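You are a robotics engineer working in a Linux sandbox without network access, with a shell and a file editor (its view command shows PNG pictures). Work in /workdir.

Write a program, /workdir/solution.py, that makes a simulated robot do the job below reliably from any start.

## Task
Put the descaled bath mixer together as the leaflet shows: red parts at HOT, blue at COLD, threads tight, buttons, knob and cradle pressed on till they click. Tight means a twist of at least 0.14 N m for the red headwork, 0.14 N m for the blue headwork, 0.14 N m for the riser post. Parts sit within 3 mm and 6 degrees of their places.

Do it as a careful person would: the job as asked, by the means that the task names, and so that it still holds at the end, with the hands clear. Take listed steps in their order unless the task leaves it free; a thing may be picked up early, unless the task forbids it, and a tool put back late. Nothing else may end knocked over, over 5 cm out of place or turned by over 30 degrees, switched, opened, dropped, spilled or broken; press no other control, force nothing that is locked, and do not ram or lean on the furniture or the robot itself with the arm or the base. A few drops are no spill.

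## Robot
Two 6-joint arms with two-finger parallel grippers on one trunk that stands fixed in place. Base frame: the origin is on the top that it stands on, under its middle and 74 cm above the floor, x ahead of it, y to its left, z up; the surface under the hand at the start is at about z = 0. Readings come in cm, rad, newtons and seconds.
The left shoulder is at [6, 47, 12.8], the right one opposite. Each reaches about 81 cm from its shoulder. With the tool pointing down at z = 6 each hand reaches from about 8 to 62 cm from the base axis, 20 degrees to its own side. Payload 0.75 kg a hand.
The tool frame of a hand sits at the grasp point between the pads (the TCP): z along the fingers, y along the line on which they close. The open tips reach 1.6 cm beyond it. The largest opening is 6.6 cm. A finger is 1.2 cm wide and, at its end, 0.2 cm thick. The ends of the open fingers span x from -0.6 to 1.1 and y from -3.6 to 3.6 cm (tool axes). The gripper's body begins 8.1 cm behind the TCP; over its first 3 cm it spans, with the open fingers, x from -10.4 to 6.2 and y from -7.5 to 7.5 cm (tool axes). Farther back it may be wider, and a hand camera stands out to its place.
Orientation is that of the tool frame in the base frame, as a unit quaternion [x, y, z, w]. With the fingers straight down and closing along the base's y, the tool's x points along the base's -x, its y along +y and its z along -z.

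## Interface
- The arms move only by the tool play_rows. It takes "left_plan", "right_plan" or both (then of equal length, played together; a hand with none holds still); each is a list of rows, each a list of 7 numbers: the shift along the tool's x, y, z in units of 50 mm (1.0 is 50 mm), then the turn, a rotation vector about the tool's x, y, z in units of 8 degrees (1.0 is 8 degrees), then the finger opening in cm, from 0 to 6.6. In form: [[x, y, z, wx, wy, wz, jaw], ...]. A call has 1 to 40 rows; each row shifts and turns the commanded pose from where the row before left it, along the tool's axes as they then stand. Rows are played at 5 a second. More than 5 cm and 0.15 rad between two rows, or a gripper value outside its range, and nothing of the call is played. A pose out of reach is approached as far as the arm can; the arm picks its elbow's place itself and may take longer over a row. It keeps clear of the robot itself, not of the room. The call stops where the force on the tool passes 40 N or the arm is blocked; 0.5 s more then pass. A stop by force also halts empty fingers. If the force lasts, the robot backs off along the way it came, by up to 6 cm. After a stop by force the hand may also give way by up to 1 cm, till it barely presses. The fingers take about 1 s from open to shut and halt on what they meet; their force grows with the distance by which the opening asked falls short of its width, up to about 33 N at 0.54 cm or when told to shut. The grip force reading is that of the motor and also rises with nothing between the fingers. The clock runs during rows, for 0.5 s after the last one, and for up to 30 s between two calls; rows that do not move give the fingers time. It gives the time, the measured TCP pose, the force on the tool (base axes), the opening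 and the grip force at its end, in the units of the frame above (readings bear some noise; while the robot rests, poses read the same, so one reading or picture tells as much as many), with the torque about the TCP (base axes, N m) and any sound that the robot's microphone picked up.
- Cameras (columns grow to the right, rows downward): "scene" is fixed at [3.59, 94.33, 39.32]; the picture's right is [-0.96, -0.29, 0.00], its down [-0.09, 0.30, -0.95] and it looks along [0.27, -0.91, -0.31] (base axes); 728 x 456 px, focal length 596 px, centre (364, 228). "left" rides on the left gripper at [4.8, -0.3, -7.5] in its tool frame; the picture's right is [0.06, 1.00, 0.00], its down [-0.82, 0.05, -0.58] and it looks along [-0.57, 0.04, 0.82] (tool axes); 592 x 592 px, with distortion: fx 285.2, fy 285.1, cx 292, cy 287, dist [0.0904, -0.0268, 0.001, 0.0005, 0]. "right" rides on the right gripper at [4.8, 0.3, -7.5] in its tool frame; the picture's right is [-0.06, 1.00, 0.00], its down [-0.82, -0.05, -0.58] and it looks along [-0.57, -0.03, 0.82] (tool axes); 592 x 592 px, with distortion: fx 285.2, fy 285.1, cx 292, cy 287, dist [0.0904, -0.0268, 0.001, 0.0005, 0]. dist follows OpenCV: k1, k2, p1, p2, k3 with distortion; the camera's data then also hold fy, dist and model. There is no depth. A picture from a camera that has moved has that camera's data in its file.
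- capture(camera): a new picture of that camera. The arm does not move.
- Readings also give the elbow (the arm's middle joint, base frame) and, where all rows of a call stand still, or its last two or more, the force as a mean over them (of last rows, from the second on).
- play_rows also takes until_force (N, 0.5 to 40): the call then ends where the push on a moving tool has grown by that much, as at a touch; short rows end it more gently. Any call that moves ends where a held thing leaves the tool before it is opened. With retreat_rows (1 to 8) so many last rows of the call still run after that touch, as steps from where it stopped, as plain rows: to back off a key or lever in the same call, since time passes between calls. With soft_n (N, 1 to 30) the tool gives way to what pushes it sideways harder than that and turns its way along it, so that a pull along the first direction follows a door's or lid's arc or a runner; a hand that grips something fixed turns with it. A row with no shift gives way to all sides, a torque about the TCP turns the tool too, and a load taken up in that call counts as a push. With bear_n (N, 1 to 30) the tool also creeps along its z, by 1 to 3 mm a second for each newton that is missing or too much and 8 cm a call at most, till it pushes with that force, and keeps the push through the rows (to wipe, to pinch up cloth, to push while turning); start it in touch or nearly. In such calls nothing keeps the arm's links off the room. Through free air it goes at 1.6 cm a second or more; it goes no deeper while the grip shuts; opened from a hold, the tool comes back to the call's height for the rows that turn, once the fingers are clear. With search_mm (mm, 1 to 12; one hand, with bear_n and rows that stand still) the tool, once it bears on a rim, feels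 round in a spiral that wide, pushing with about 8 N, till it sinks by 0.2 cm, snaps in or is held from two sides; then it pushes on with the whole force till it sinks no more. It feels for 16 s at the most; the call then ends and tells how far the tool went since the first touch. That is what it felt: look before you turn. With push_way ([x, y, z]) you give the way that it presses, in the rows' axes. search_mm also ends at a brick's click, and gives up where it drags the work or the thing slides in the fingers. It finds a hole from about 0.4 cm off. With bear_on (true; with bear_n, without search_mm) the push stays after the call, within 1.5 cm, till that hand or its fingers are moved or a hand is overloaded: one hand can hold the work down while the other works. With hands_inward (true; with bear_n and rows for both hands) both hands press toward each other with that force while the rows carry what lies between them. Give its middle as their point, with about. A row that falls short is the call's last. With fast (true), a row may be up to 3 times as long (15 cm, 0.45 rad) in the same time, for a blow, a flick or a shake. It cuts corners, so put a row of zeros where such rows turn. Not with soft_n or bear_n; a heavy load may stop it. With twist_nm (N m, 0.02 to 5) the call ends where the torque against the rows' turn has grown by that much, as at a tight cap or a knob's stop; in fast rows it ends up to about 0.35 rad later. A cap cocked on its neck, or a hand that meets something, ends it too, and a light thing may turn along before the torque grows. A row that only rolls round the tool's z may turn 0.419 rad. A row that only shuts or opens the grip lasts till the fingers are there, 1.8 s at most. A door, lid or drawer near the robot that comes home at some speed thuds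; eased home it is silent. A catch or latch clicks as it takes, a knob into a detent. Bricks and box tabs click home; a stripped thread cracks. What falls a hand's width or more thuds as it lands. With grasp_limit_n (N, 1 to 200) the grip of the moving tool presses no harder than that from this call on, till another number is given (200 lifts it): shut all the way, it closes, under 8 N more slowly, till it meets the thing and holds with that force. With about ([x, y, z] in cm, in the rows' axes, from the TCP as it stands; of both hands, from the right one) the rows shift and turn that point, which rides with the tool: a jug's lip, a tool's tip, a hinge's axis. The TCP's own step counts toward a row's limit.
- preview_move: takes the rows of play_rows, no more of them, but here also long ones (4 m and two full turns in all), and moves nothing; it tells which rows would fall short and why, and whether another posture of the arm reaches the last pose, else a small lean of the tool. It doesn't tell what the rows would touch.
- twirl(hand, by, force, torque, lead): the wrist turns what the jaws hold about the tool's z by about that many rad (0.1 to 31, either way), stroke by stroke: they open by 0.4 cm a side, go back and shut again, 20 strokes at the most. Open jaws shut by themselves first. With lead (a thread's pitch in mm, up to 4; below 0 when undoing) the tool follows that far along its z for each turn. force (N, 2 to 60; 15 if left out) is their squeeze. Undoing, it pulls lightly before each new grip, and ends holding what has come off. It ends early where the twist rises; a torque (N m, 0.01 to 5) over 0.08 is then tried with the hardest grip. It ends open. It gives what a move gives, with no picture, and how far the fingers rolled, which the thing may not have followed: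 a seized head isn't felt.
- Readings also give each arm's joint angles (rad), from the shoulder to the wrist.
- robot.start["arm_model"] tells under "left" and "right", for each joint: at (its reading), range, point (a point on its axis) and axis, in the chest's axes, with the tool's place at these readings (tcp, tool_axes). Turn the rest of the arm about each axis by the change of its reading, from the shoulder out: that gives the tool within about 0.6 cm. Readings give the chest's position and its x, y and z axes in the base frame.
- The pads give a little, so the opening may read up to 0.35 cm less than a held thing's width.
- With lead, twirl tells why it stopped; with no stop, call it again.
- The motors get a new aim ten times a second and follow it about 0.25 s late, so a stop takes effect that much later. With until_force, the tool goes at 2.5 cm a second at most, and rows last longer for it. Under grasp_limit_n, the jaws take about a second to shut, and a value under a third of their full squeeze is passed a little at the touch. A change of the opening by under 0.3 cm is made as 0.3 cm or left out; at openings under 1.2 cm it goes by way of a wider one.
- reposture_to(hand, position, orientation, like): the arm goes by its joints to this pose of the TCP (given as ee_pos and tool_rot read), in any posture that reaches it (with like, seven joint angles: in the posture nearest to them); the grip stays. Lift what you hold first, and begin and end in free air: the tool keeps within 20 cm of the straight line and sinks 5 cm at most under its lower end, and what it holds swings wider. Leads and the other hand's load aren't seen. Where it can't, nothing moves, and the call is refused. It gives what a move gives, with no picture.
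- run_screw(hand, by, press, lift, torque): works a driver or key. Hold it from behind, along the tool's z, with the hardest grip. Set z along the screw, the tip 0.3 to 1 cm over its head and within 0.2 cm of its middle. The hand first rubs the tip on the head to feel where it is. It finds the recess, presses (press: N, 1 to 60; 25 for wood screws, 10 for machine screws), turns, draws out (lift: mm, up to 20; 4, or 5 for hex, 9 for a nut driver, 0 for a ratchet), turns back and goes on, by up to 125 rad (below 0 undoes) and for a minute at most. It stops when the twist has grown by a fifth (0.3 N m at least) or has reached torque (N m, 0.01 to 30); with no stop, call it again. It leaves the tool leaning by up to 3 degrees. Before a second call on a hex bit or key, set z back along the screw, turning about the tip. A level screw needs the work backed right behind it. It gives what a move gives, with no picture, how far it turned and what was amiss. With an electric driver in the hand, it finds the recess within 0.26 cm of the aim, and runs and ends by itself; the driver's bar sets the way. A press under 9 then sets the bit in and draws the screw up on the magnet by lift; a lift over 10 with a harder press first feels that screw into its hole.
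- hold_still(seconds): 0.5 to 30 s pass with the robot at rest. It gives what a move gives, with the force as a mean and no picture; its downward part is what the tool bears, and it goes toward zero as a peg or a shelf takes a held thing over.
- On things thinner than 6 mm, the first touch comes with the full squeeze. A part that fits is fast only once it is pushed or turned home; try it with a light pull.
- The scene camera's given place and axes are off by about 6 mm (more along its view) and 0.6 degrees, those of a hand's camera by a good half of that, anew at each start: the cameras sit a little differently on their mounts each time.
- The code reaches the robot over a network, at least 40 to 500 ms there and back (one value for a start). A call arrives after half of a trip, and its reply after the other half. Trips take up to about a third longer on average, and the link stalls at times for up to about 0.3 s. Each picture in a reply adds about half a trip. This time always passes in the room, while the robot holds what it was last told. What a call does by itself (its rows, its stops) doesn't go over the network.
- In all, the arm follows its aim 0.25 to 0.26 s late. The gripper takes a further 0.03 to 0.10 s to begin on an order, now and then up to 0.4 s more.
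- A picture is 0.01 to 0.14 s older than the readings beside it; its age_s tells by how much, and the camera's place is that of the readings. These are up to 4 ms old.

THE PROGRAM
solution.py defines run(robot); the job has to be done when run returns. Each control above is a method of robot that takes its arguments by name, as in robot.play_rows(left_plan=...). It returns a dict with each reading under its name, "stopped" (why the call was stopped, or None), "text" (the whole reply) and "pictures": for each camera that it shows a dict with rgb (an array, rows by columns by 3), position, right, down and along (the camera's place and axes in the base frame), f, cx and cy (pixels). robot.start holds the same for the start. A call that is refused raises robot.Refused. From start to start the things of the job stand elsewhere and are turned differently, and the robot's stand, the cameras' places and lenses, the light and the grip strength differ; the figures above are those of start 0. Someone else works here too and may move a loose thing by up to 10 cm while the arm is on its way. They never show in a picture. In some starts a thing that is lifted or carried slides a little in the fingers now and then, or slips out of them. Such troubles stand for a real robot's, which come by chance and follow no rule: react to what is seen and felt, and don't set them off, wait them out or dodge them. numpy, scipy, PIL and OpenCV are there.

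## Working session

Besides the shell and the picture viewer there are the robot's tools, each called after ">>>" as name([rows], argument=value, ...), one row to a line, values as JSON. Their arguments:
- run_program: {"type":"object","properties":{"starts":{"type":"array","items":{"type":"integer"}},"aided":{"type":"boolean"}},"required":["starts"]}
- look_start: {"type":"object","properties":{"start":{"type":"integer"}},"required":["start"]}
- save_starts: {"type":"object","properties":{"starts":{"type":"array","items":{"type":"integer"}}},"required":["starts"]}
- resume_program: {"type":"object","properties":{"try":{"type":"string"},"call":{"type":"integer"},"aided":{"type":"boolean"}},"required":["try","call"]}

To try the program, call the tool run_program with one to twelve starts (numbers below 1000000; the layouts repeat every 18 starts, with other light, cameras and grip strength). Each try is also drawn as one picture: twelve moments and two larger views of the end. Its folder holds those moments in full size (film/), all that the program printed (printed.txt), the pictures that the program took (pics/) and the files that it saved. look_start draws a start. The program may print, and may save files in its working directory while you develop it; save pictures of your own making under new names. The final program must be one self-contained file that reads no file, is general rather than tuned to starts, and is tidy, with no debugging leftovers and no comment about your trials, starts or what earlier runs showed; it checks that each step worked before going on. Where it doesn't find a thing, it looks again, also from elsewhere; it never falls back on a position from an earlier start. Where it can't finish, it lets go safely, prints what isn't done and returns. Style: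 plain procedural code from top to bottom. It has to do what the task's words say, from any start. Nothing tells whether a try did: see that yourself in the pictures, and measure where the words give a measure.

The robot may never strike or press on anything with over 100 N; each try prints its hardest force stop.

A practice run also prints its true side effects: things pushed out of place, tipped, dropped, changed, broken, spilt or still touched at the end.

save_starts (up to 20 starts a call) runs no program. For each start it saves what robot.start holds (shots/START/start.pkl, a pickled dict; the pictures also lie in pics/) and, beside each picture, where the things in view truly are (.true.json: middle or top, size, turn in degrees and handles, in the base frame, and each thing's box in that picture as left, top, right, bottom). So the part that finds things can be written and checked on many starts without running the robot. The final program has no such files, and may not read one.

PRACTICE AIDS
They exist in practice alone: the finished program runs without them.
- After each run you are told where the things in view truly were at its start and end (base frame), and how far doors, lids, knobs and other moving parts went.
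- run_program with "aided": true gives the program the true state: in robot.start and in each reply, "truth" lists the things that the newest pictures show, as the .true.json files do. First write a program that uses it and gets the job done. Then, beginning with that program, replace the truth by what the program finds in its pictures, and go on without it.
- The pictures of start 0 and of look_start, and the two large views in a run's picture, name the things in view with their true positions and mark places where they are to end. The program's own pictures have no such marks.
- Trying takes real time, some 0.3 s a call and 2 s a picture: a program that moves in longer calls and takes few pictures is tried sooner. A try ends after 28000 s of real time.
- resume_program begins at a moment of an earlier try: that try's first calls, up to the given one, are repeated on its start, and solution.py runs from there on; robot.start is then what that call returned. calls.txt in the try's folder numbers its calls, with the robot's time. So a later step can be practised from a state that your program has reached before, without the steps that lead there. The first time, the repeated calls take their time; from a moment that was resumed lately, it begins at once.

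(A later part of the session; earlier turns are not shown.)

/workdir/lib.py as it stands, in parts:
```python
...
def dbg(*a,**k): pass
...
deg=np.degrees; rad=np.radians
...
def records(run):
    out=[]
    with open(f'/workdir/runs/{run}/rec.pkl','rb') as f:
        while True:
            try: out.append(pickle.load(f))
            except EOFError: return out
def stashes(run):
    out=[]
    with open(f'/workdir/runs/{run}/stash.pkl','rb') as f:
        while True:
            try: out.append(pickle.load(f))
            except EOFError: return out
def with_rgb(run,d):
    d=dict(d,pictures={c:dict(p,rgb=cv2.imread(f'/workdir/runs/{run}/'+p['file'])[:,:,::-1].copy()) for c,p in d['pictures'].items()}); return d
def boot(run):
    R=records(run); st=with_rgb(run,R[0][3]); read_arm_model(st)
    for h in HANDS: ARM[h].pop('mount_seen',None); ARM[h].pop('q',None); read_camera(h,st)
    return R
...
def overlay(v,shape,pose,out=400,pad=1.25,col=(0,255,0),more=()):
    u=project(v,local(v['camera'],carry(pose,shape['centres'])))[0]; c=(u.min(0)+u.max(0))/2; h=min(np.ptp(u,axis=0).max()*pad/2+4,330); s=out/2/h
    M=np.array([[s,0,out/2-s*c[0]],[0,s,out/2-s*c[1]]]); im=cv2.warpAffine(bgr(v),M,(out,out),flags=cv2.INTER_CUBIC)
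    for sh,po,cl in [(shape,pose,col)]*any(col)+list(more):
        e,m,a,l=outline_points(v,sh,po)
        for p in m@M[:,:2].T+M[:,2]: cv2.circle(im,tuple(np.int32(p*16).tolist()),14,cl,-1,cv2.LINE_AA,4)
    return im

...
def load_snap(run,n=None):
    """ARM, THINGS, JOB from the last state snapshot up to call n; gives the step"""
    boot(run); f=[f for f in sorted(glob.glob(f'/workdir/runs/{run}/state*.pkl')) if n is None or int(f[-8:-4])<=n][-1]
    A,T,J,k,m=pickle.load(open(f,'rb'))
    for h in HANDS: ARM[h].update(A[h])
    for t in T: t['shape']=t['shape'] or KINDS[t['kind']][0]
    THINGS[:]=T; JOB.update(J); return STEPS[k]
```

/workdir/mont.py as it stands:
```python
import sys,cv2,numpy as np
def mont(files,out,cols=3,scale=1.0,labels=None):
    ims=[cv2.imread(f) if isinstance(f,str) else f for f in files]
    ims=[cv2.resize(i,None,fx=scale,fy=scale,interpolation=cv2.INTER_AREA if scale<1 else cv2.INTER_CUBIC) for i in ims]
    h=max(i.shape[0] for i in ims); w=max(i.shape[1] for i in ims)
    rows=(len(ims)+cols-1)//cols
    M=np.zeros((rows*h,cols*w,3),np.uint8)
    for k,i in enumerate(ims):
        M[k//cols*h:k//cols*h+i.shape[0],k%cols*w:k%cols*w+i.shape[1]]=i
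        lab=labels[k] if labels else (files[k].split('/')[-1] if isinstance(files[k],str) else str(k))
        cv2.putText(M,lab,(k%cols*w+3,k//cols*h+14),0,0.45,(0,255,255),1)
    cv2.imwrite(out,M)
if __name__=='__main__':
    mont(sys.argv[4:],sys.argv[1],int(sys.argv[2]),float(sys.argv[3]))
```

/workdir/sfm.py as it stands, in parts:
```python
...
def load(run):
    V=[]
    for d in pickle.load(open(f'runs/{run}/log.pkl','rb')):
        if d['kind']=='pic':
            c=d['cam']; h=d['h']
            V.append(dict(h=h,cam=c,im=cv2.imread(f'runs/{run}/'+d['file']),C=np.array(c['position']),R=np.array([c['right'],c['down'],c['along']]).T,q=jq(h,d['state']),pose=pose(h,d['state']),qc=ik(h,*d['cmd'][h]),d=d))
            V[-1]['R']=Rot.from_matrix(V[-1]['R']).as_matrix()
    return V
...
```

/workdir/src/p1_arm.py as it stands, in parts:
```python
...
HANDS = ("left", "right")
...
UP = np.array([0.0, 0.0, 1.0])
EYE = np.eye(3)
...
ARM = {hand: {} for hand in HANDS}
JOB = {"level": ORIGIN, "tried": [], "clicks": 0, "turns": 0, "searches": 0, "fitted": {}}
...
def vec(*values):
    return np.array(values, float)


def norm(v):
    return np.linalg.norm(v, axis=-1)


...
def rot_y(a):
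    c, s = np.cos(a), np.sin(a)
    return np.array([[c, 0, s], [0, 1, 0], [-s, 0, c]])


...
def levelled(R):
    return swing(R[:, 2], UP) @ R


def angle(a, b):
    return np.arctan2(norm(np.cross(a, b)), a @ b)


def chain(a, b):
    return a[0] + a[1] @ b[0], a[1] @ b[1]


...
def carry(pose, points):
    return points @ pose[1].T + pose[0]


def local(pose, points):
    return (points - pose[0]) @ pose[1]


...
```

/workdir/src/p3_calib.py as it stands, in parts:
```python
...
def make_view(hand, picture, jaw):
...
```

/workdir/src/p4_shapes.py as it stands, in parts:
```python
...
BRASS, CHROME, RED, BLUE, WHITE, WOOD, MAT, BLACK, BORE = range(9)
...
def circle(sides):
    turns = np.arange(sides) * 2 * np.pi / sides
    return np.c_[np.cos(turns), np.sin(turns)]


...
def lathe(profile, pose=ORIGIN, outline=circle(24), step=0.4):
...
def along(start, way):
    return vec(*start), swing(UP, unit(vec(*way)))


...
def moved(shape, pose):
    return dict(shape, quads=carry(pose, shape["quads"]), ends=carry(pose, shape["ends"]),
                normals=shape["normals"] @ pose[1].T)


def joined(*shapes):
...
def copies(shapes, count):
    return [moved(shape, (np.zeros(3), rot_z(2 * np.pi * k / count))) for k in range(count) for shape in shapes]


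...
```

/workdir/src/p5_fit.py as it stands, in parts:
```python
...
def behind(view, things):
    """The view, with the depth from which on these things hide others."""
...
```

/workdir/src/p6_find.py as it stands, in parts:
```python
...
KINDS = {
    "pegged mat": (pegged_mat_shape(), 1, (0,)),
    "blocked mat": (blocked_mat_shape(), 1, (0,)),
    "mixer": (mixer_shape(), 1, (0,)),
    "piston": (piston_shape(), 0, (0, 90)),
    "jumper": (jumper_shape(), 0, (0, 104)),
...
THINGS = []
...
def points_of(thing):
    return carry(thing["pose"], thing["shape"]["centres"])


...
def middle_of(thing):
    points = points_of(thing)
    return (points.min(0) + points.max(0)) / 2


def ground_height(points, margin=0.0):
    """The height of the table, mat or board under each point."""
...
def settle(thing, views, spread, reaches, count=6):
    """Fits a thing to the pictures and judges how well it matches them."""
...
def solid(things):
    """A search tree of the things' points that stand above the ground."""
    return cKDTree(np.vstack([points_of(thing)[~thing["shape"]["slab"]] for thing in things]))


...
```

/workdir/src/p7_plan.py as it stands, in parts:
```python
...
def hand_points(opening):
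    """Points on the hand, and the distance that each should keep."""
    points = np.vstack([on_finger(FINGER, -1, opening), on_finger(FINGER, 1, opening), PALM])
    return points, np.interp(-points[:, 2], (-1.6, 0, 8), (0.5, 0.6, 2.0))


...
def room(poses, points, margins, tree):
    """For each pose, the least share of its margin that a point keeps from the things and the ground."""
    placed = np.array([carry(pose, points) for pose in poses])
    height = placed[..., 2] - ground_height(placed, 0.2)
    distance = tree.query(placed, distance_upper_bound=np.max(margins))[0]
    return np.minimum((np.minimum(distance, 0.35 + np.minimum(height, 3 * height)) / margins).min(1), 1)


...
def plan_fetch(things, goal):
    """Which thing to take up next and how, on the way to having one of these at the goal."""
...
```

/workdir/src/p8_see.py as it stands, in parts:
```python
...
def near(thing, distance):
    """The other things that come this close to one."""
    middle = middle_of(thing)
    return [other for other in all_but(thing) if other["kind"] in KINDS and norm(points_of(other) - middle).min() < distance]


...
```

View /workdir/runs/022_start218/film.png

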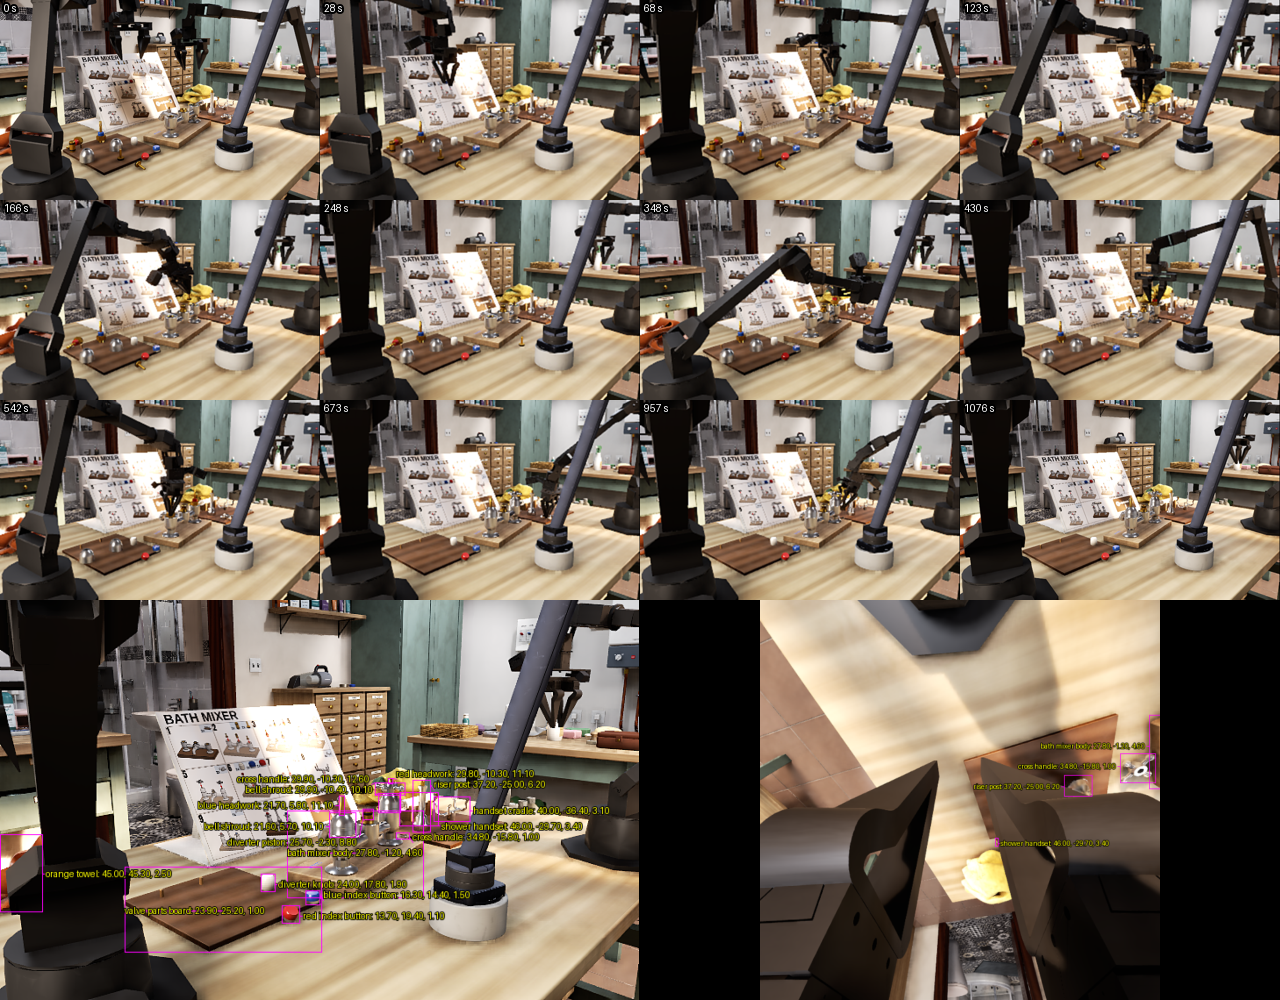

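```bash
cd /workdir && sed -n '/^def likely_poses/,/^def behind/p' src/p6_find.py; grep -n "^def " src/p5_fit.py src/p6_find.py | cut -d: -f3 | tr '\n' ' '; cat > t_x.py <<'E'
from lib import *
goal=load_snap('022_start218',350)
t=[t for t in THINGS if t['kind']=='handle'][0]; p=plan_fetch([t],goal); at=p['at']
r=[t for t in THINGS if t['kind']=='riser'][0]
print('riser tip in tool frame',local(at,carry(r['pose'],10.7*UP)),room([at],*hand_points(2.4),solid([r])))
import pickle
A,T,J,k,m=pickle.load(open('runs/022_start218/state0350.pkl','rb'))
print([(t['kind'],len(pickle.dumps(t))//1000) for t in T])
E
python3 t_x.py
```

```text
def likely_poses(kind, volume, plane):
    """Yields, place after place, the poses at which the evidence looks most like this kind of thing."""
    shape = KINDS[kind][0]
    stuffs = [s for s in set(shape["stuff"]) if s not in (WOOD, BORE)]
    levels = 8 + int(shape["centres"][:, 2].max() / CELL)
    signs = cv2.blur(np.float32(volume[:levels, :, :, stuffs].sum(-1).max(0)), (3, 3))
    floor = ground_height(plane)
    known = [thing for thing in THINGS if "mat" not in thing["kind"]]
    if known and kind not in SLABS:
        signs *= solid(known).query(plane + UP * (floor[..., None] + 1), distance_upper_bound=1)[0] > 0.6
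    xs, ys = np.nonzero(signs > 50)
    levels = np.int32(floor[xs, ys] / CELL + 0.5)
    turns, steps = resting_turns(kind), np.array(volume.strides)
    templates = [template(shape, R) for R in turns]
    scores = np.zeros((len(turns), len(xs)))
    for k, (_, cells) in enumerate(templates):
        seen = volume.take((np.c_[levels, xs, ys] @ steps[:3])[:, None] + cells @ steps, mode="clip")
        groups = np.float32(cells[:, 3:] == np.unique(cells[:, 3]))
        scores[k] = np.exp(np.log(seen @ groups / groups.sum(0) / 255 + 0.02) @ groups.mean(0))
    ways = turns[:, :, [2, 0] if KINDS[kind][1] in (1, 2) else [2]]
    while len(xs) and scores.max() > 0:
        best, n = scores.max(), scores.max(0).argmax()
        close = np.hypot(xs - xs[n], ys - ys[n]) * CELL < 2
        here, poses = scores * close, []
        here[turns[:, 2, 2] > 0.99] *= best / max(here[turns[:, 2, 2] > 0.99].max(), 1e-9)
        while len(poses) < 6 and here.max() > 0.7 * best:
            k, n = np.unravel_index(here.argmax(), here.shape)
            poses.append((plane[xs[n], ys[n]] + UP * levels[n] * CELL + templates[k][0], turns[k]))
            dbg("likely", kind, poses[-1][0], turns[k][:, 2], here[k, n], level=3)  #DEV
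            here[(ways * ways[k]).sum(1).min(1) > 0.95] = 0
            here[abs(turns[:, 2, 2] - turns[k, 2, 2]) < 0.01] *= 0.95
        scores[:, close] = 0
        yield poses


def tipped_poses(thing):
    """The poses in which a thing that is at the edge of a mat may lean off it."""
    middle, ring = middle_of(thing), np.c_[circle(24), np.zeros(24)]
    slope = ground_height(middle + 2.5 * ring) @ ring
    turns = [rot(tilt * np.cross(unit(slope), UP)) @ levelled(thing["pose"][1]) for tilt in (0.3, 0.5)]
    return [(np.r_[middle[:2], z] + resting_origin(thing["shape"], R), R) for R in turns for z in (0, 0.4)
            if norm(slope) > 1 and thing["kind"] not in SLABS]


def best_views(thing, views, count):
    """The pictures that show the most of a thing."""
    points = points_of(thing)[::9]
    worth = []
    for view in views:
        pixels = project(view, local(view["camera"], points))[0]
        worth.append(pick(clear_pixels(view), pixels).mean() ** 2 / norm(points.mean(0) - view["camera"][0]))
    return [views[k] for k in np.argsort(worth)[::-1][:count] if worth[k] > 0.1 * max(worth)]


def colour_match(thing, views):
    """How far the pixels that a thing would cover have its colours."""
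    shape = thing["shape"]
    stuff, worth = shape["stuff"], telling(shape, thing["pose"][1])
    quads, seen = [np.zeros(0, int)], [np.zeros(0)]
    for view in views:
        image, _, depths = draw(view, shape, thing["pose"])
        image = (image * clear_pixels(view) * (depths[image] < view.get("depth", 1e3) + 0.3))[::2, ::2]
        quads.append(image[image > 0] - 1)
        seen.append(chances(view)[image > 0, stuff[quads[-1]]] / 255)
    quads = np.concatenate(quads)
    counts = np.bincount(stuff[quads], worth[quads], BORE + 1)
    means = np.bincount(stuff[quads], worth[quads] * np.concatenate(seen), BORE + 1) / (counts + 1e-9)
    vague = np.isin(np.arange(BORE + 1), (CHROME, BLACK))
    doubt = np.maximum(1 - means / np.where(vague, 0.4, 0.55), 0) * counts / (counts + np.where(vague, 60, 15))
    return np.prod(1 - np.where(np.arange(BORE + 1) == BLACK, 0.3, 0.8) * doubt)


def settle(thing, views, spread, reaches, count=6):
    """Fits a thing to the pictures and judges how well it matches them."""
    views = best_views(thing, views, count)
    thing["pose"], edges = fit(thing["shape"], thing["pose"], views, spread, reaches)
    colours = 1 if "mat" in thing["kind"] else colour_match(thing, views)
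    thing.update(edges=edges, match=edges * colours)
    thing["detail"] = edges, colours, len(views)  #DEV
    return thing


def likeliest(guesses):
    return max(guesses, key=lambda guess: guess["match"] - guess.get("doubt", 0))


def right_way_round(thing, views):
    """A knob's two ends differ by little but the bore; where that shows at the other one, it is taken end for end."""
    if thing["kind"] != "knob":
        return thing
    length, rings, wrong = thing["shape"]["centres"][:, 2].max(), np.vstack([0.12 * circle(8), 0.6 * circle(8)]), 0
    for view, (height, way) in product(best_views(thing, views, 8), ((0, -1), (length, 1))):
        end = carry(thing["pose"], np.c_[rings, np.full(16, height)])
        pixels = project(view, local(view["camera"], end))[0]
        if way * unit(view["camera"][0] - end[0]) @ thing["pose"][1][:, 2] > 0.35 and pick(clear_pixels(view), pixels).all():
            centre, rim = np.median(tints(pick(view["rgb"], pixels))[:, 2].reshape(2, 8), 1)
            wrong += way * np.clip(rim - centre - 0.2, -0.1, 0.3)
    if wrong > 0:
        thing["pose"] = chain(thing["pose"], (length * UP, rot_y(np.pi)))
        thing["pose"] = settle(dict(thing), views, [0.3] * 3 + [0.15] * 3, (0.35, 0.2, 0.1), 10)["pose"]
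    dbg("knob end", wrong)  #DEV
    return thing


def solid(things):
    """A search tree of the things' points that stand above the ground."""
    return cKDTree(np.vstack([points_of(thing)[~thing["shape"]["slab"]] for thing in things]))


def overlap(a, b):
    if (a["kind"] in SLABS) != (b["kind"] in SLABS) and "mixer" not in (a["kind"], b["kind"]):
        return False
    small, large = sorted((a, b), key=lambda thing: thing["shape"]["areas"].sum())
    return np.median(cKDTree(points_of(large)).query(points_of(small)[::5])[0]) < (3 if "mat" in a["kind"] else 0.55)


def find(kinds, views, low, high, least=0.42):
    """Looks for one thing of each kind listed and adds those found to THINGS; gives the kinds not found."""
    wanted, guesses = list(kinds), []

    def accept(thing, match):
        taken = any(overlap(thing, other) for other in THINGS)
        dbg("guess", thing["kind"], middle_of(thing), thing["match"], np.array(thing["detail"]), taken, level=3)  #DEV
        if thing["kind"] in wanted and thing["match"] > match and not taken:
            wanted.remove(thing["kind"])
            THINGS.append(right_way_round(settle(thing, views, [0.3] * 3 + [0.15] * 3, (0.2, 0.1), 10), views))

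    for places, sure in ((2, 0.6), (5, 0.58), (20, 0.55), (60, 0.5)):
        if not wanted:
            break
        views = [behind(view, [thing for thing in THINGS if thing["kind"] in KINDS]) for view in views]
        volume, plane = gather_evidence([behind(view, THINGS) for view in views], low, high)
        for kind in sorted(set(wanted), key=lambda kind: (-KINDS[kind][0]["areas"].sum(), kind)):
            tilt = 0.02 if kind in SLABS else 0.25
            manner = views, [0.6] * 3 + [tilt, tilt, 0.2], (0.7, 0.35, 0.15), 5
            for _, poses in zip(range(places + wanted.count(kind)), likely_poses(kind, volume, plane)):
                best = likeliest(settle(new_thing(kind, pose), *manner) for pose in poses)
                if best["match"] > 0.3:
                    raised = [shifted(pose, 0.5 * UP) for pose in poses if best["match"] < sure]
                    best = likeliest([best] + [settle(new_thing(kind, pose), *manner) for pose in tipped_poses(best) + raised])
                guesses.append(best)
                accept(best, sure)
                if kind not in wanted:
                    break
    for thing in sorted(guesses, key=lambda thing: -thing["match"]):
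        accept(thing, least)
    return wanted


def level_world(views):
    """Corrects the calibrated frame so that the mats and the board lie at height zero."""
    feet = np.vstack([carry(thing["pose"], vec((-7, 0, 0), (7, 0, 0))) for thing in THINGS if thing["kind"] in SLABS])
    firm = np.vstack([np.c_[feet[:, :2], np.ones(len(feet))], 5 * EYE[:2]])
    a, b, c = np.linalg.lstsq(firm, np.r_[feet[:, 2], 0, 0], rcond=None)[0]
    dbg("level", a, b, c, feet[:, 2] - firm[:-2] @ vec(a, b, c))  #DEV
    JOB["level"] = -c * UP, swing(unit(vec(-a, -b, 1)), UP)
    for thing in THINGS:
        thing["pose"] = chain(JOB["level"], thing["pose"])
    for view in views:
        view["camera"] = chain(JOB["level"], view["camera"])
    JOB["cloud"] = carry(JOB["level"], JOB["cloud"])
def on_finger(points, side, opening) def clear_pixels(view) def pick(image, pixels) def draw(view, shape, pose) def behind(view, things) def outline_points(view, shape, pose) def edge_peaks(rgb, middles, across, reach) def pixel_slopes(view, points, across) def weigh_peaks(where, clear, expected, width) def fit(shape, pose, views, spread, reaches=(0.3, 0.12), prior=None, shake=0.04) def sight_fingers(hand, views) def new_thing(kind, pose) def points_of(thing) def size_of(thing) def middle_of(thing) def ground_height(points, margin=0.0) def find_leaflet() def tints(rgb) def learn_table_colour(hand, views) def chances(view) def gather_evidence(views, low, high) def telling(shape, R) def sample(weights, count) def resting_origin(shape, R) def template(shape, R) def resting_turns(kind) def likely_poses(kind, volume, plane) def tipped_poses(thing) def best_views(thing, views, count) def colour_match(thing, views) def settle(thing, views, spread, reaches, count=6) def likeliest(guesses) def right_way_round(thing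, views) def solid(things) def overlap(a, b) def find(kinds, views, low, high, least=0.42) def level_world(views) riser tip in tool frame [ -1.39   6.73 -10.42] [0.47]
[('mixer', 2693), ('blocked mat', 0), ('pegged mat', 0), ('leaflet', 14811), ('arm', 376), ('arm', 376), ('handset', 0), ('cradle', 0), ('knob', 0), ('blue button', 0), ('red button', 0), ('riser', 0), ('handle', 0)]
```

```bash
cd /workdir && rm -f runs/01[0-6]*/state*.pkl.bak; grep -E "^ +\[350 " runs/022_start218/dbg.txt | cut -c1-150 | head -20; cat > t_flip.py <<'E'
from lib import *
import re
for f in sorted(glob.glob('runs/018*/dbg.txt')+glob.glob('runs/022*/dbg.txt')):
    run=f.split('/')[1]; L=[l for l in open(f).read().splitlines() if '] FOUND handle' in l][:3]
    if not L: continue
    R={r[0]:r for r in records(run)}; S=[(n,k) for n,kind,k in stashes(run) if kind=='view']
    for l in L:
        n=int(l.split()[0][1:]); load_snap(run,n); V=[]
        for m,k in S:
            if n-8<m<=n:
                h=k['hand']; ARM[h]['play']=k['play']; V.append(make_view(h,with_rgb(run,R[m][3])['pictures'][h],k['jaw']))
        p=np.array([float(x) for x in l.split('[')[2].split(']')[0].split()])
        t=min([t for t in THINGS if t['kind']=='handle'],key=lambda t:norm(middle_of(t)-p))
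        T=[x for m,_ in S if n-8<m<=n for x in R[m][3]['truth'] if x['name']=='cross handle']; tr=min(T,key=lambda x:norm(vec(*x['centre'])-p))
        V=[behind(v,near(t,6)) for v in V]; out=[]
        for pose in [t['pose']]+[chain(t['pose'],(z*UP,rot_y(np.pi))) for z in (2.0,2.4)]:
            s=settle(dict(t,pose=pose),V,[0.3]*3+[0.15]*3,(0.35,0.2,0.1),10); P=points_of(s)
            out.append('t%3d m%.3f gap%5.2f'%(deg(angle(s['pose'][1][:,2],UP)),s['match'],(P[:,2]-ground_height(P)).min()))
        print(run[:3],run[9:],n,'true',tr['tilt'],' | '.join(out),flush=True)
E
python3 t_flip.py
```

```text
  [350 693s] likely handle [ 35.02 -15.97   0.  ] [0. 0. 1.] 0.47
  [350 693s] likely handle [ 35.02 -15.97   2.  ] [ 0. -0. -1.] 0.47
  [350 693s] guess handle [ 35.   -15.93   1.51] 0.686 [0.69 1.   4.  ] False
  [350 693s] guess handle [ 34.99 -15.93   1.53] 0.688 [0.69 1.   4.  ] True
  [350 693s] travel right 0.302
018 1021 354 true 0 t  1 m0.611 gap 0.17 | t176 m0.584 gap 0.29 | t176 m0.583 gap 0.32
018 193 355 true 0 t  1 m0.648 gap 0.28 | t175 m0.620 gap 0.39 | t175 m0.621 gap 0.41
018 195 392 true 0 t  1 m0.635 gap 0.27 | t177 m0.627 gap 0.41 | t177 m0.628 gap 0.44
018 196 363 true 0 t  0 m0.625 gap 0.14 | t177 m0.590 gap 0.25 | t177 m0.593 gap 0.28Traceback (most recent call last):
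  File "/workdir/t_flip.py", line 13, in <module>
    t=min([t for t in THINGS if t['kind']=='handle'],key=lambda t:norm(middle_of(t)-p))
ValueError: min() iterable argument is empty
```

```bash
cd /workdir && sed -i 's/^        t=min(\[t for t in THINGS/        if p[2]>6: continue\n&/' t_flip.py && python3 t_flip.py; python3 - <<'E'
from lib import *
ims=[]
for run,n in (('022_start218',350),('018_start206',367)):
    R={r[0]:r for r in records(run)}; S=[(m,k) for m,kind,k in stashes(run) if kind=='view']; load_snap(run,n); t=[t for t in THINGS if t['kind']=='handle'][0]
    for m,k in S:
        if n-8<m<=n:
            h=k['hand']; ARM[h]['play']=k['play']; v=make_view(h,with_rgb(run,R[m][3])['pictures'][h],k['jaw']); ims.append(overlay(v,t['shape'],t['pose'],340))
mont(ims,'a',4,1)
E
```

```text
018 1021 354 true 0 t  1 m0.611 gap 0.17 | t176 m0.584 gap 0.29 | t176 m0.583 gap 0.32
018 193 355 true 0 t  1 m0.648 gap 0.28 | t175 m0.620 gap 0.39 | t175 m0.621 gap 0.41
018 195 392 true 0 t  1 m0.635 gap 0.27 | t177 m0.627 gap 0.41 | t177 m0.628 gap 0.44
018 196 363 true 0 t  0 m0.625 gap 0.14 | t177 m0.590 gap 0.25 | t177 m0.593 gap 0.28
018 197 363 true 0 t  1 m0.573 gap 0.03 | t176 m0.539 gap 0.20 | t176 m0.537 gap 0.25
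018 2031 377 true 0 t  0 m0.592 gap 0.15 | t177 m0.592 gap 0.31 | t177 m0.592 gap 0.35
018 206 331 true 0 t  1 m0.726 gap 0.09 | t176 m0.695 gap 0.31 | t176 m0.695 gap 0.34
018 206 367 true 180 t179 m0.677 gap 0.08 | t  4 m0.659 gap-0.21 | t  4 m0.659 gap-0.26
018 206 375 true 180 t178 m0.688 gap 0.04 | t  2 m0.644 gap-0.22 | t  1 m0.645 gap-0.27
018 3040 351 true 0 t  0 m0.695 gap-0.09 | t177 m0.679 gap 0.02 | t177 m0.680 gap 0.04
022 216 322 true 0 t  0 m0.527 gap-0.07 | t177 m0.526 gap 0.14 | t177 m0.525 gap 0.17
022 217 346 true 0 t  0 m0.569 gap 0.20 | t177 m0.544 gap 0.41 | t177 m0.547 gap 0.43
022 218 350 true 0 t178 m0.687 gap 0.51 | t  2 m0.687 gap 0.27 | t  2 m0.687 gap 0.20
022 219 345 true 0 t  1 m0.669 gap 0.01 | t176 m0.656 gap 0.10 | t176 m0.656 gap 0.12
022 220 293 true 0 t  1 m0.632 gap-0.04 | t176 m0.611 gap 0.11 | t176 m0.612 gap 0.13
022 221 297 true 0 t  3 m0.626 gap 0.05 | t179 m0.608 gap 0.23 | t179 m0.608 gap 0.26
022 223 297 true 0 t  0 m0.675 gap 0.04 | t177 m0.651 gap 0.12 | t177 m0.654 gap 0.15
022 225 292 true 0 t  1 m0.673 gap-0.03 | t178 m0.657 gap 0.05 | t178 m0.655 gap 0.08
022 226 340 true 0 t  1 m0.678 gap 0.02 | t177 m0.657 gap 0.14 | t177 m0.661 gap 0.17Traceback (most recent call last):
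  File "<stdin>", line 8, in <module>
  File "/workdir/mont.py", line 12, in mont
    cv2.imwrite(out,M)
    ~~~~~~~~~~~^^^^^^^
cv2.error: OpenCV(4.12.0) /io/opencv/modules/imgcodecs/src/loadsave.cpp:1051: error: (-2:Unspecified error) could not find a writer for the specified extension in function 'imwrite_'
```

View /workdir/v/a.png

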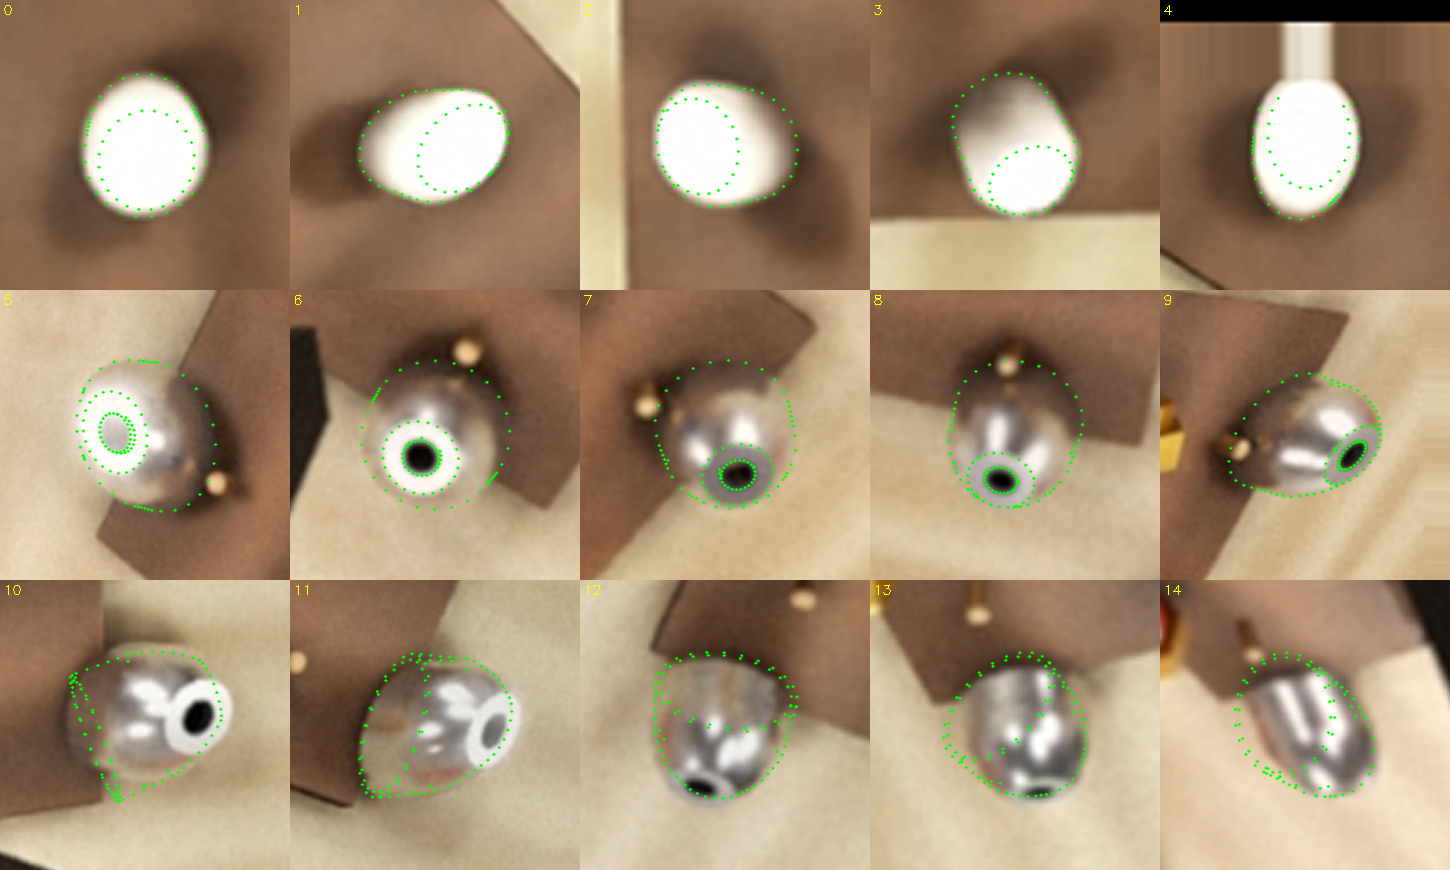

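```bash
cd /workdir && cat mont.py; sed -n '/^def outline_points/,/^def sight_fingers/p' src/p5_fit.py; cat > t_x.py <<'E'
from lib import *
ims=[]
for run,n in (('022_start218',350),('018_start206',367)):
    R={r[0]:r for r in records(run)}; S=[(m,k) for m,kind,k in stashes(run) if kind=='view']; load_snap(run,n); t=[t for t in THINGS if t['kind']=='handle'][0]
    for m,k in S:
        if n-8<m<=n:
            h=k['hand']; ARM[h]['play']=k['play']; v=make_view(h,with_rgb(run,R[m][3])['pictures'][h],k['jaw']); ims.append(overlay(v,t['shape'],t['pose'],340))
mont(ims,'v/b.png',4,1)
E
python3 t_x.py
```

```text
import sys,cv2,numpy as np
def mont(files,out,cols=3,scale=1.0,labels=None):
    ims=[cv2.imread(f) if isinstance(f,str) else f for f in files]
    ims=[cv2.resize(i,None,fx=scale,fy=scale,interpolation=cv2.INTER_AREA if scale<1 else cv2.INTER_CUBIC) for i in ims]
    h=max(i.shape[0] for i in ims); w=max(i.shape[1] for i in ims)
    rows=(len(ims)+cols-1)//cols
    M=np.zeros((rows*h,cols*w,3),np.uint8)
    for k,i in enumerate(ims):
        M[k//cols*h:k//cols*h+i.shape[0],k%cols*w:k%cols*w+i.shape[1]]=i
        lab=labels[k] if labels else (files[k].split('/')[-1] if isinstance(files[k],str) else str(k))
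        cv2.putText(M,lab,(k%cols*w+3,k//cols*h+14),0,0.45,(0,255,255),1)
    cv2.imwrite(out,M)
if __name__=='__main__':
    mont(sys.argv[4:],sys.argv[1],int(sys.argv[2]),float(sys.argv[3]))
def outline_points(view, shape, pose):
    """The shape's visible edges, but for creases in glare: their numbers, middles in the picture, normals and lengths."""
    image, front, depths = draw(view, shape, pose)
    one, two = front[shape["sides"]].T
    edges = np.flatnonzero((one != two) | (shape["crisp"] & one))
    ends, depth = project(view, local(view["camera"], carry(pose, shape["ends"][edges])))
    middle, way = ends.mean(1), ends[:, 1] - ends[:, 0]
    across = unit(way[:, ::-1] * vec(1, -1))
    cover = np.max([depths[pick(image, middle + k * across)] for k in (-1, 0, 1)], 0)
    if "depth" in view:
        cover = np.minimum(cover, pick(view["depth"], middle))
    good = (depth.min(1) > 2) & (depth.mean(1) < cover + 0.3) & (norm(way) > 0.7)
    glared = (one & two & np.equal(*shape["stuff"][shape["sides"]].T))[edges]
    for k in (-2, 2):
        good &= pick(clear_pixels(view), middle + k * across)
        glared &= pick(view["rgb"], middle + k * across).min(1) > 225
    good &= ~glared
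    return edges[good], middle[good], across[good], norm(way)[good]


def edge_peaks(rgb, middles, across, reach):
    """Searches across each edge; gives the offsets of the steps in colour there, and how clear they are."""
    offsets = np.arange(-reach - 1, reach + 1.1, 0.5)
    beside = across[:, ::-1] * vec(1, -1)
    lines = [middles[:, None] + offsets[:, None] * across[:, None] + k * beside[:, None] for k in (-1.5, 0, 1.5)]
    lines = [cv2.remap(rgb, np.float32(line), None, cv2.INTER_CUBIC).astype(np.float32) for line in lines]
    mean = cv2.blur(sum(lines) / 3, (3, 1))
    step = norm(mean[:, 2:] - mean[:, :-2]) - norm(lines[2] - lines[0])[:, 1:-1] / 6
    step /= 5 + 0.06 * mean[:, 1:-1].mean(2)
    left, mid, right = step[:, :-2], step[:, 1:-1], step[:, 2:]
    clear = np.where((mid > left) & (mid >= right) & (mid > 0), mid ** 2 / (1 + mid ** 2), 0)
    where = offsets[2:-2] + 0.25 * (right - left) / np.maximum(2 * mid - left - right, 1e-6)
    best = np.argsort(-clear, 1)[:, :3 + int(reach / 2)]
    return np.take_along_axis(where, best, 1), np.take_along_axis(clear, best, 1)


def pixel_slopes(view, points, across):
    """How fast points move across their edges in the picture as they move in the base frame."""
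    p = local(view["camera"], points)
    slopes = np.c_[across, -(across * p[:, :2]).sum(1) / p[:, 2]] / p[:, 2:]
    return ARM[view["hand"]]["f"] * slopes @ view["camera"][1].T


def weigh_peaks(where, clear, expected, width):
    """For each edge: how far its peaks lie from where it is expected, and how much to trust that."""
    miss = where - expected[:, None]
    share = clear * np.exp(-0.5 * (miss / width[:, None]) ** 2)
    total = share.sum(1)
    return (share * miss).sum(1) / (total + 1e-9), total / (total + 0.25)


def fit(shape, pose, views, spread, reaches=(0.3, 0.12), prior=None, shake=0.04):
    """Moves a shape onto the edges in the pictures.

    spread is how far (shift, turn) it may well lie from the prior pose, reaches how far each pass searches,
    shake how far each picture may be off by itself, besides a doubt about the distance that it tells.
    Gives the pose and the share of its edges that were found.
    """
    prior = pose if prior is None else prior
    firmness = np.diag(np.array(spread, float) ** -2) if np.ndim(spread) == 1 else np.linalg.inv(spread)
    for reach in reaches:
        found = []
        for view in views:
            edges, middles, across, lengths = outline_points(view, shape, pose)
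            if len(edges) < 8:
                continue
            points = carry(pose, shape["ends"][edges].mean(1))
            slopes = pixel_slopes(view, points, across)
            scale = norm(slopes)
            peaks = edge_peaks(view["rgb"], middles, across, int(np.clip(1.6 * reach * np.median(scale), 3, 30)))
            ray = 0.6 * (points.mean(0) - view["camera"][0]) / norm(middles.std(0))
            found.append((np.c_[slopes, np.cross(points - pose[0], slopes)], scale, np.minimum(lengths, 8) / 8, *peaks,
                          np.linalg.inv(shake ** 2 * EYE + np.outer(ray, ray))))
        if not found:
            return pose, 0.0
        step, own = np.zeros(6), np.zeros((len(found), 3))
        for shrink in np.geomspace(0.7, 0.25, 7):
            H, g, hit, keep = firmness.copy(), firmness @ (gap(prior, pose) - step), 0, []
            for (J, scale, size, where, clear, steadiness), shift in zip(found, own):
                width = np.maximum(shrink * reach * scale, 0.7)
                miss, trust = weigh_peaks(where, clear, J @ step + J[:, :3] @ shift, width)
                weighted = J.T * size * trust / (0.5 * width.mean()) ** 2
                Hv, gv = weighted @ J, weighted @ (miss + J[:, :3] @ shift)
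                give = np.linalg.inv(Hv[:3, :3] + steadiness)
                H += Hv - Hv[:, :3] @ give @ Hv[:3]
                g += gv - Hv[:, :3] @ give @ gv[:3]
                hit += size @ trust
                keep.append((give, Hv[:3], gv[:3]))
            change = np.linalg.solve(H, g)
            step += change
            own = [give @ (gv - Hv @ change) for give, Hv, gv in keep]
        pose = nudged(pose, step)
    return pose, hit / sum(item[2].sum() for item in found)


def sight_fingers(hand, views):
```

View /workdir/v/b.png

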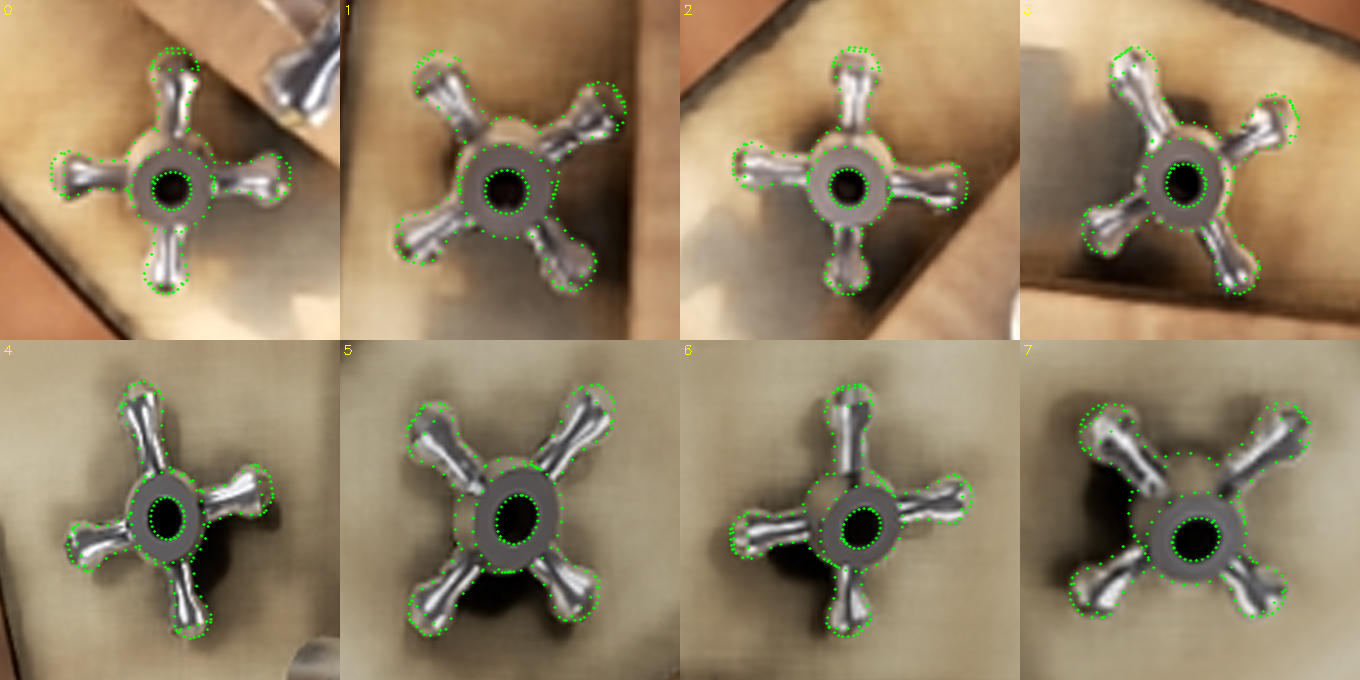

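```bash
cd /workdir && cat > t_flip0.py <<'E'
from lib import *
C=[]
def small(v,t):
    return {k:x for k,x in v.items() if k not in('chances','meta')}
for f in sorted(glob.glob('runs/018*/dbg.txt')+glob.glob('runs/02[0-2]*/dbg.txt')):
    run=f.split('/')[1]; base=run if run[:3] not in('020','021') else '018_start206'
    LL=open(f).read().splitlines(); L=[l for l in LL if '] FOUND handle' in l][:4]
    R={r[0]:r for r in records(run)}; S=[(n,k) for n,kind,k in stashes(run) if kind=='view']
    for l in L+[l for l in LL if '] missing' in l]:
        n=int(l.split()[0][1:]); surv='missing' in l
        ns=[(m,k) for m,k in S if (0 if surv else n-8)<m<=n]
        T=[x for m,_ in ns for x in R[m][3]['truth'] if x['name']=='cross handle']
        if os.path.exists('runs/%s/state%04d.pkl'%(run,n)): C.append((run,base,n,surv,[(R[m][3]['pictures'][k['hand']],k['hand'],k['play'],k['jaw']) for m,k in ns],T,None if surv else np.array([float(x) for x in l.split('[')[2].split(']')[0].split()])))
pickle.dump(C,open('flip.pkl','wb')); print(len(C))
E
python3 t_flip0.py; cat > t_flip.py <<'E'
from lib import *
sp=lathe([(0.34, 0.9, CHROME), (0.32, 1.78, CHROME), (0.52, 2.3, CHROME), (0.55, 2.5, CHROME), (0.28, 2.8, CHROME),(0, 2.8)], along((0, 0, 1.2), (1, 0, 0)), circle(12))
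def hs(d):
    hub=lathe([(0,0,CHROME),(0.98, 0, CHROME), (1.04, 1.6, CHROME),(0.96, 2.0, CHROME), (0.44, 2.0, BLACK), (0.44, 1.5, BLACK), (0, 1.5)])
    return joined(hub,*copies([moved(sp,(vec(0,0,0.8-d),EYE))],4))
DS=(0.5,0.8,1.2,1.5); SH=[hs(d) for d in DS]
for run,base,n,surv,P,T,p in pickle.load(open('flip.pkl','rb'))[int(sys.argv[1])::2]:
    boot(base); A,TT,J,k,m=pickle.load(open('runs/%s/state%04d.pkl'%(run,n),'rb'))
    for h in HANDS: ARM[h].update(A[h])
    for t in TT: t['shape']=t['shape'] or KINDS[t['kind']][0]
    THINGS[:]=TT; JOB.update(J); V=[]
    for pic,h,play,jaw in P:
        ARM[h]['play']=play; V.append(make_view(h,dict(pic,rgb=cv2.imread(f'runs/{run}/'+pic['file'])[:,:,::-1].copy()),jaw))
    ts=[t for t in THINGS if t['kind']=='handle' and (surv or norm(middle_of(t)-p)<2)]
    for t in ts:
        tr=min(T,key=lambda x:norm(vec(*x['centre'])-middle_of(t)))
        if 5<tr['tilt']<175: continue
        W=[behind(v,near(t,6)) for v in V]; out=[]
        up=t['pose'] if t['pose'][1][2,2]>0 else chain(t['pose'],(2*UP,rot_y(np.pi))); up=up[0],levelled(up[1])
        S=[settle(dict(t,pose=pose),W,[0.3]*3+[0.003,0.003,0.1],(0.35,0.2,0.1),10) for pose in (up,chain(up,(2*UP,rot_y(np.pi))))]
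        Q=[settle(dict(t,pose=up,shape=s),W,[0.3]*3+[0.003,0.003,0.1],(0.35,0.2,0.1),10)['edges'] for s in SH]
        print(run[:3],run[9:],n,'true',tr['tilt'],'diff %.3f'%(S[0]['edges']-S[1]['edges']),'| %.3f %.3f'%(Q[1]-Q[2],Q[0]-Q[3]),flush=True)
E
(python3 t_flip.py 0 > a.txt 2>&1 & python3 t_flip.py 1 > b.txt 2>&1; wait); cat a.txt b.txt | sort -k7 -n | awk 'NR<=22||NR%6==0'; cat a.txt b.txt | wc -l
```

```text
38
018 206 375 true 180 diff -0.044 | -0.037 -0.048
020 206 32 true 180 diff -0.042 | -0.038 -0.054
020 206 8 true 180 diff -0.041 | -0.037 -0.039
018 206 383 true 180 diff -0.037 | -0.031 -0.037
020 206 58 true 180 diff -0.033 | -0.031 -0.046
018 206 367 true 180 diff -0.020 | -0.018 -0.026
    tr=min(T,key=lambda x:norm(vec(*x['centre'])-middle_of(t)))
  File "/workdir/t_flip.py", line 16, in <module>
Traceback (most recent call last):
ValueError: min() iterable argument is empty
018 195 392 true 0 diff 0.011 | 0.013 0.016
018 2031 377 true 0 diff 0.012 | 0.012 0.010
021 206 94 true 0 diff 0.019 | 0.016 0.022
018 3040 351 true 0 diff 0.023 | 0.024 0.034
018 1021 354 true 0 diff 0.030 | 0.032 0.035
022 216 38 true 0 diff 0.031 | 0.034 0.068
022 221 38 true 4 diff 0.031 | 0.028 0.053
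022 223 297 true 0 diff 0.031 | 0.033 0.049
022 218 38 true 0 diff 0.036 | 0.033 0.095
018 206 331 true 0 diff 0.038 | 0.038 0.068
018 193 355 true 0 diff 0.040 | 0.041 0.061
018 196 363 true 0 diff 0.042 | 0.038 0.063
022 224 38 true 0 diff 0.048 | 0.064 0.127
022 220 38 true 0 diff 0.056 | 0.060 0.072
022 221 38 true 0 diff 0.082 | 0.080 0.132
37
```

```bash
cd /workdir && sed -i "s/tr=min(T,key=lambda x:norm(vec(\*x\['centre'\])-middle_of(t)))/tr=min(T,key=lambda x:norm(vec(*x['centre'])-middle_of(t)),default={'tilt':-1})/" t_flip.py; (python3 t_flip.py 0 > a.txt 2>&1 & python3 t_flip.py 1 > b.txt 2>&1; wait); cat a.txt b.txt | sort -k7 -n | awk 'NR<=22||NR%6==0'; cat a.txt b.txt | wc -l
```

```text
018 206 375 true 180 diff -0.044 | -0.037 -0.048
020 206 32 true 180 diff -0.042 | -0.038 -0.054
020 206 8 true 180 diff -0.041 | -0.037 -0.039
018 206 383 true 180 diff -0.037 | -0.031 -0.037
020 206 81 true -1 diff -0.035 | -0.034 -0.048
020 206 58 true 180 diff -0.033 | -0.031 -0.046
018 206 367 true 180 diff -0.020 | -0.018 -0.026
022 218 350 true 0 diff -0.003 | -0.002 0.005
022 216 322 true 0 diff 0.002 | 0.002 0.017
018 195 392 true 0 diff 0.011 | 0.013 0.016
018 2031 377 true 0 diff 0.012 | 0.012 0.010
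022 221 297 true 0 diff 0.014 | 0.014 0.007
021 206 94 true 0 diff 0.019 | 0.016 0.022
022 217 346 true 0 diff 0.021 | 0.029 0.061
022 225 292 true 0 diff 0.021 | 0.025 0.036
018 3040 351 true 0 diff 0.023 | 0.024 0.034
022 220 293 true 0 diff 0.023 | 0.023 0.051
022 219 345 true 0 diff 0.026 | 0.019 0.046
022 226 340 true 0 diff 0.027 | 0.024 0.036
022 227 38 true 0 diff 0.029 | 0.026 0.053
018 1021 354 true 0 diff 0.030 | 0.032 0.035
022 216 38 true 0 diff 0.031 | 0.034 0.068
022 223 297 true 0 diff 0.031 | 0.033 0.049
022 222 38 true 0 diff 0.047 | 0.044 0.064
022 218 38 true 0 diff 0.056 | 0.052 0.077
022 226 38 true 0 diff 0.069 | 0.069 0.119
47
```

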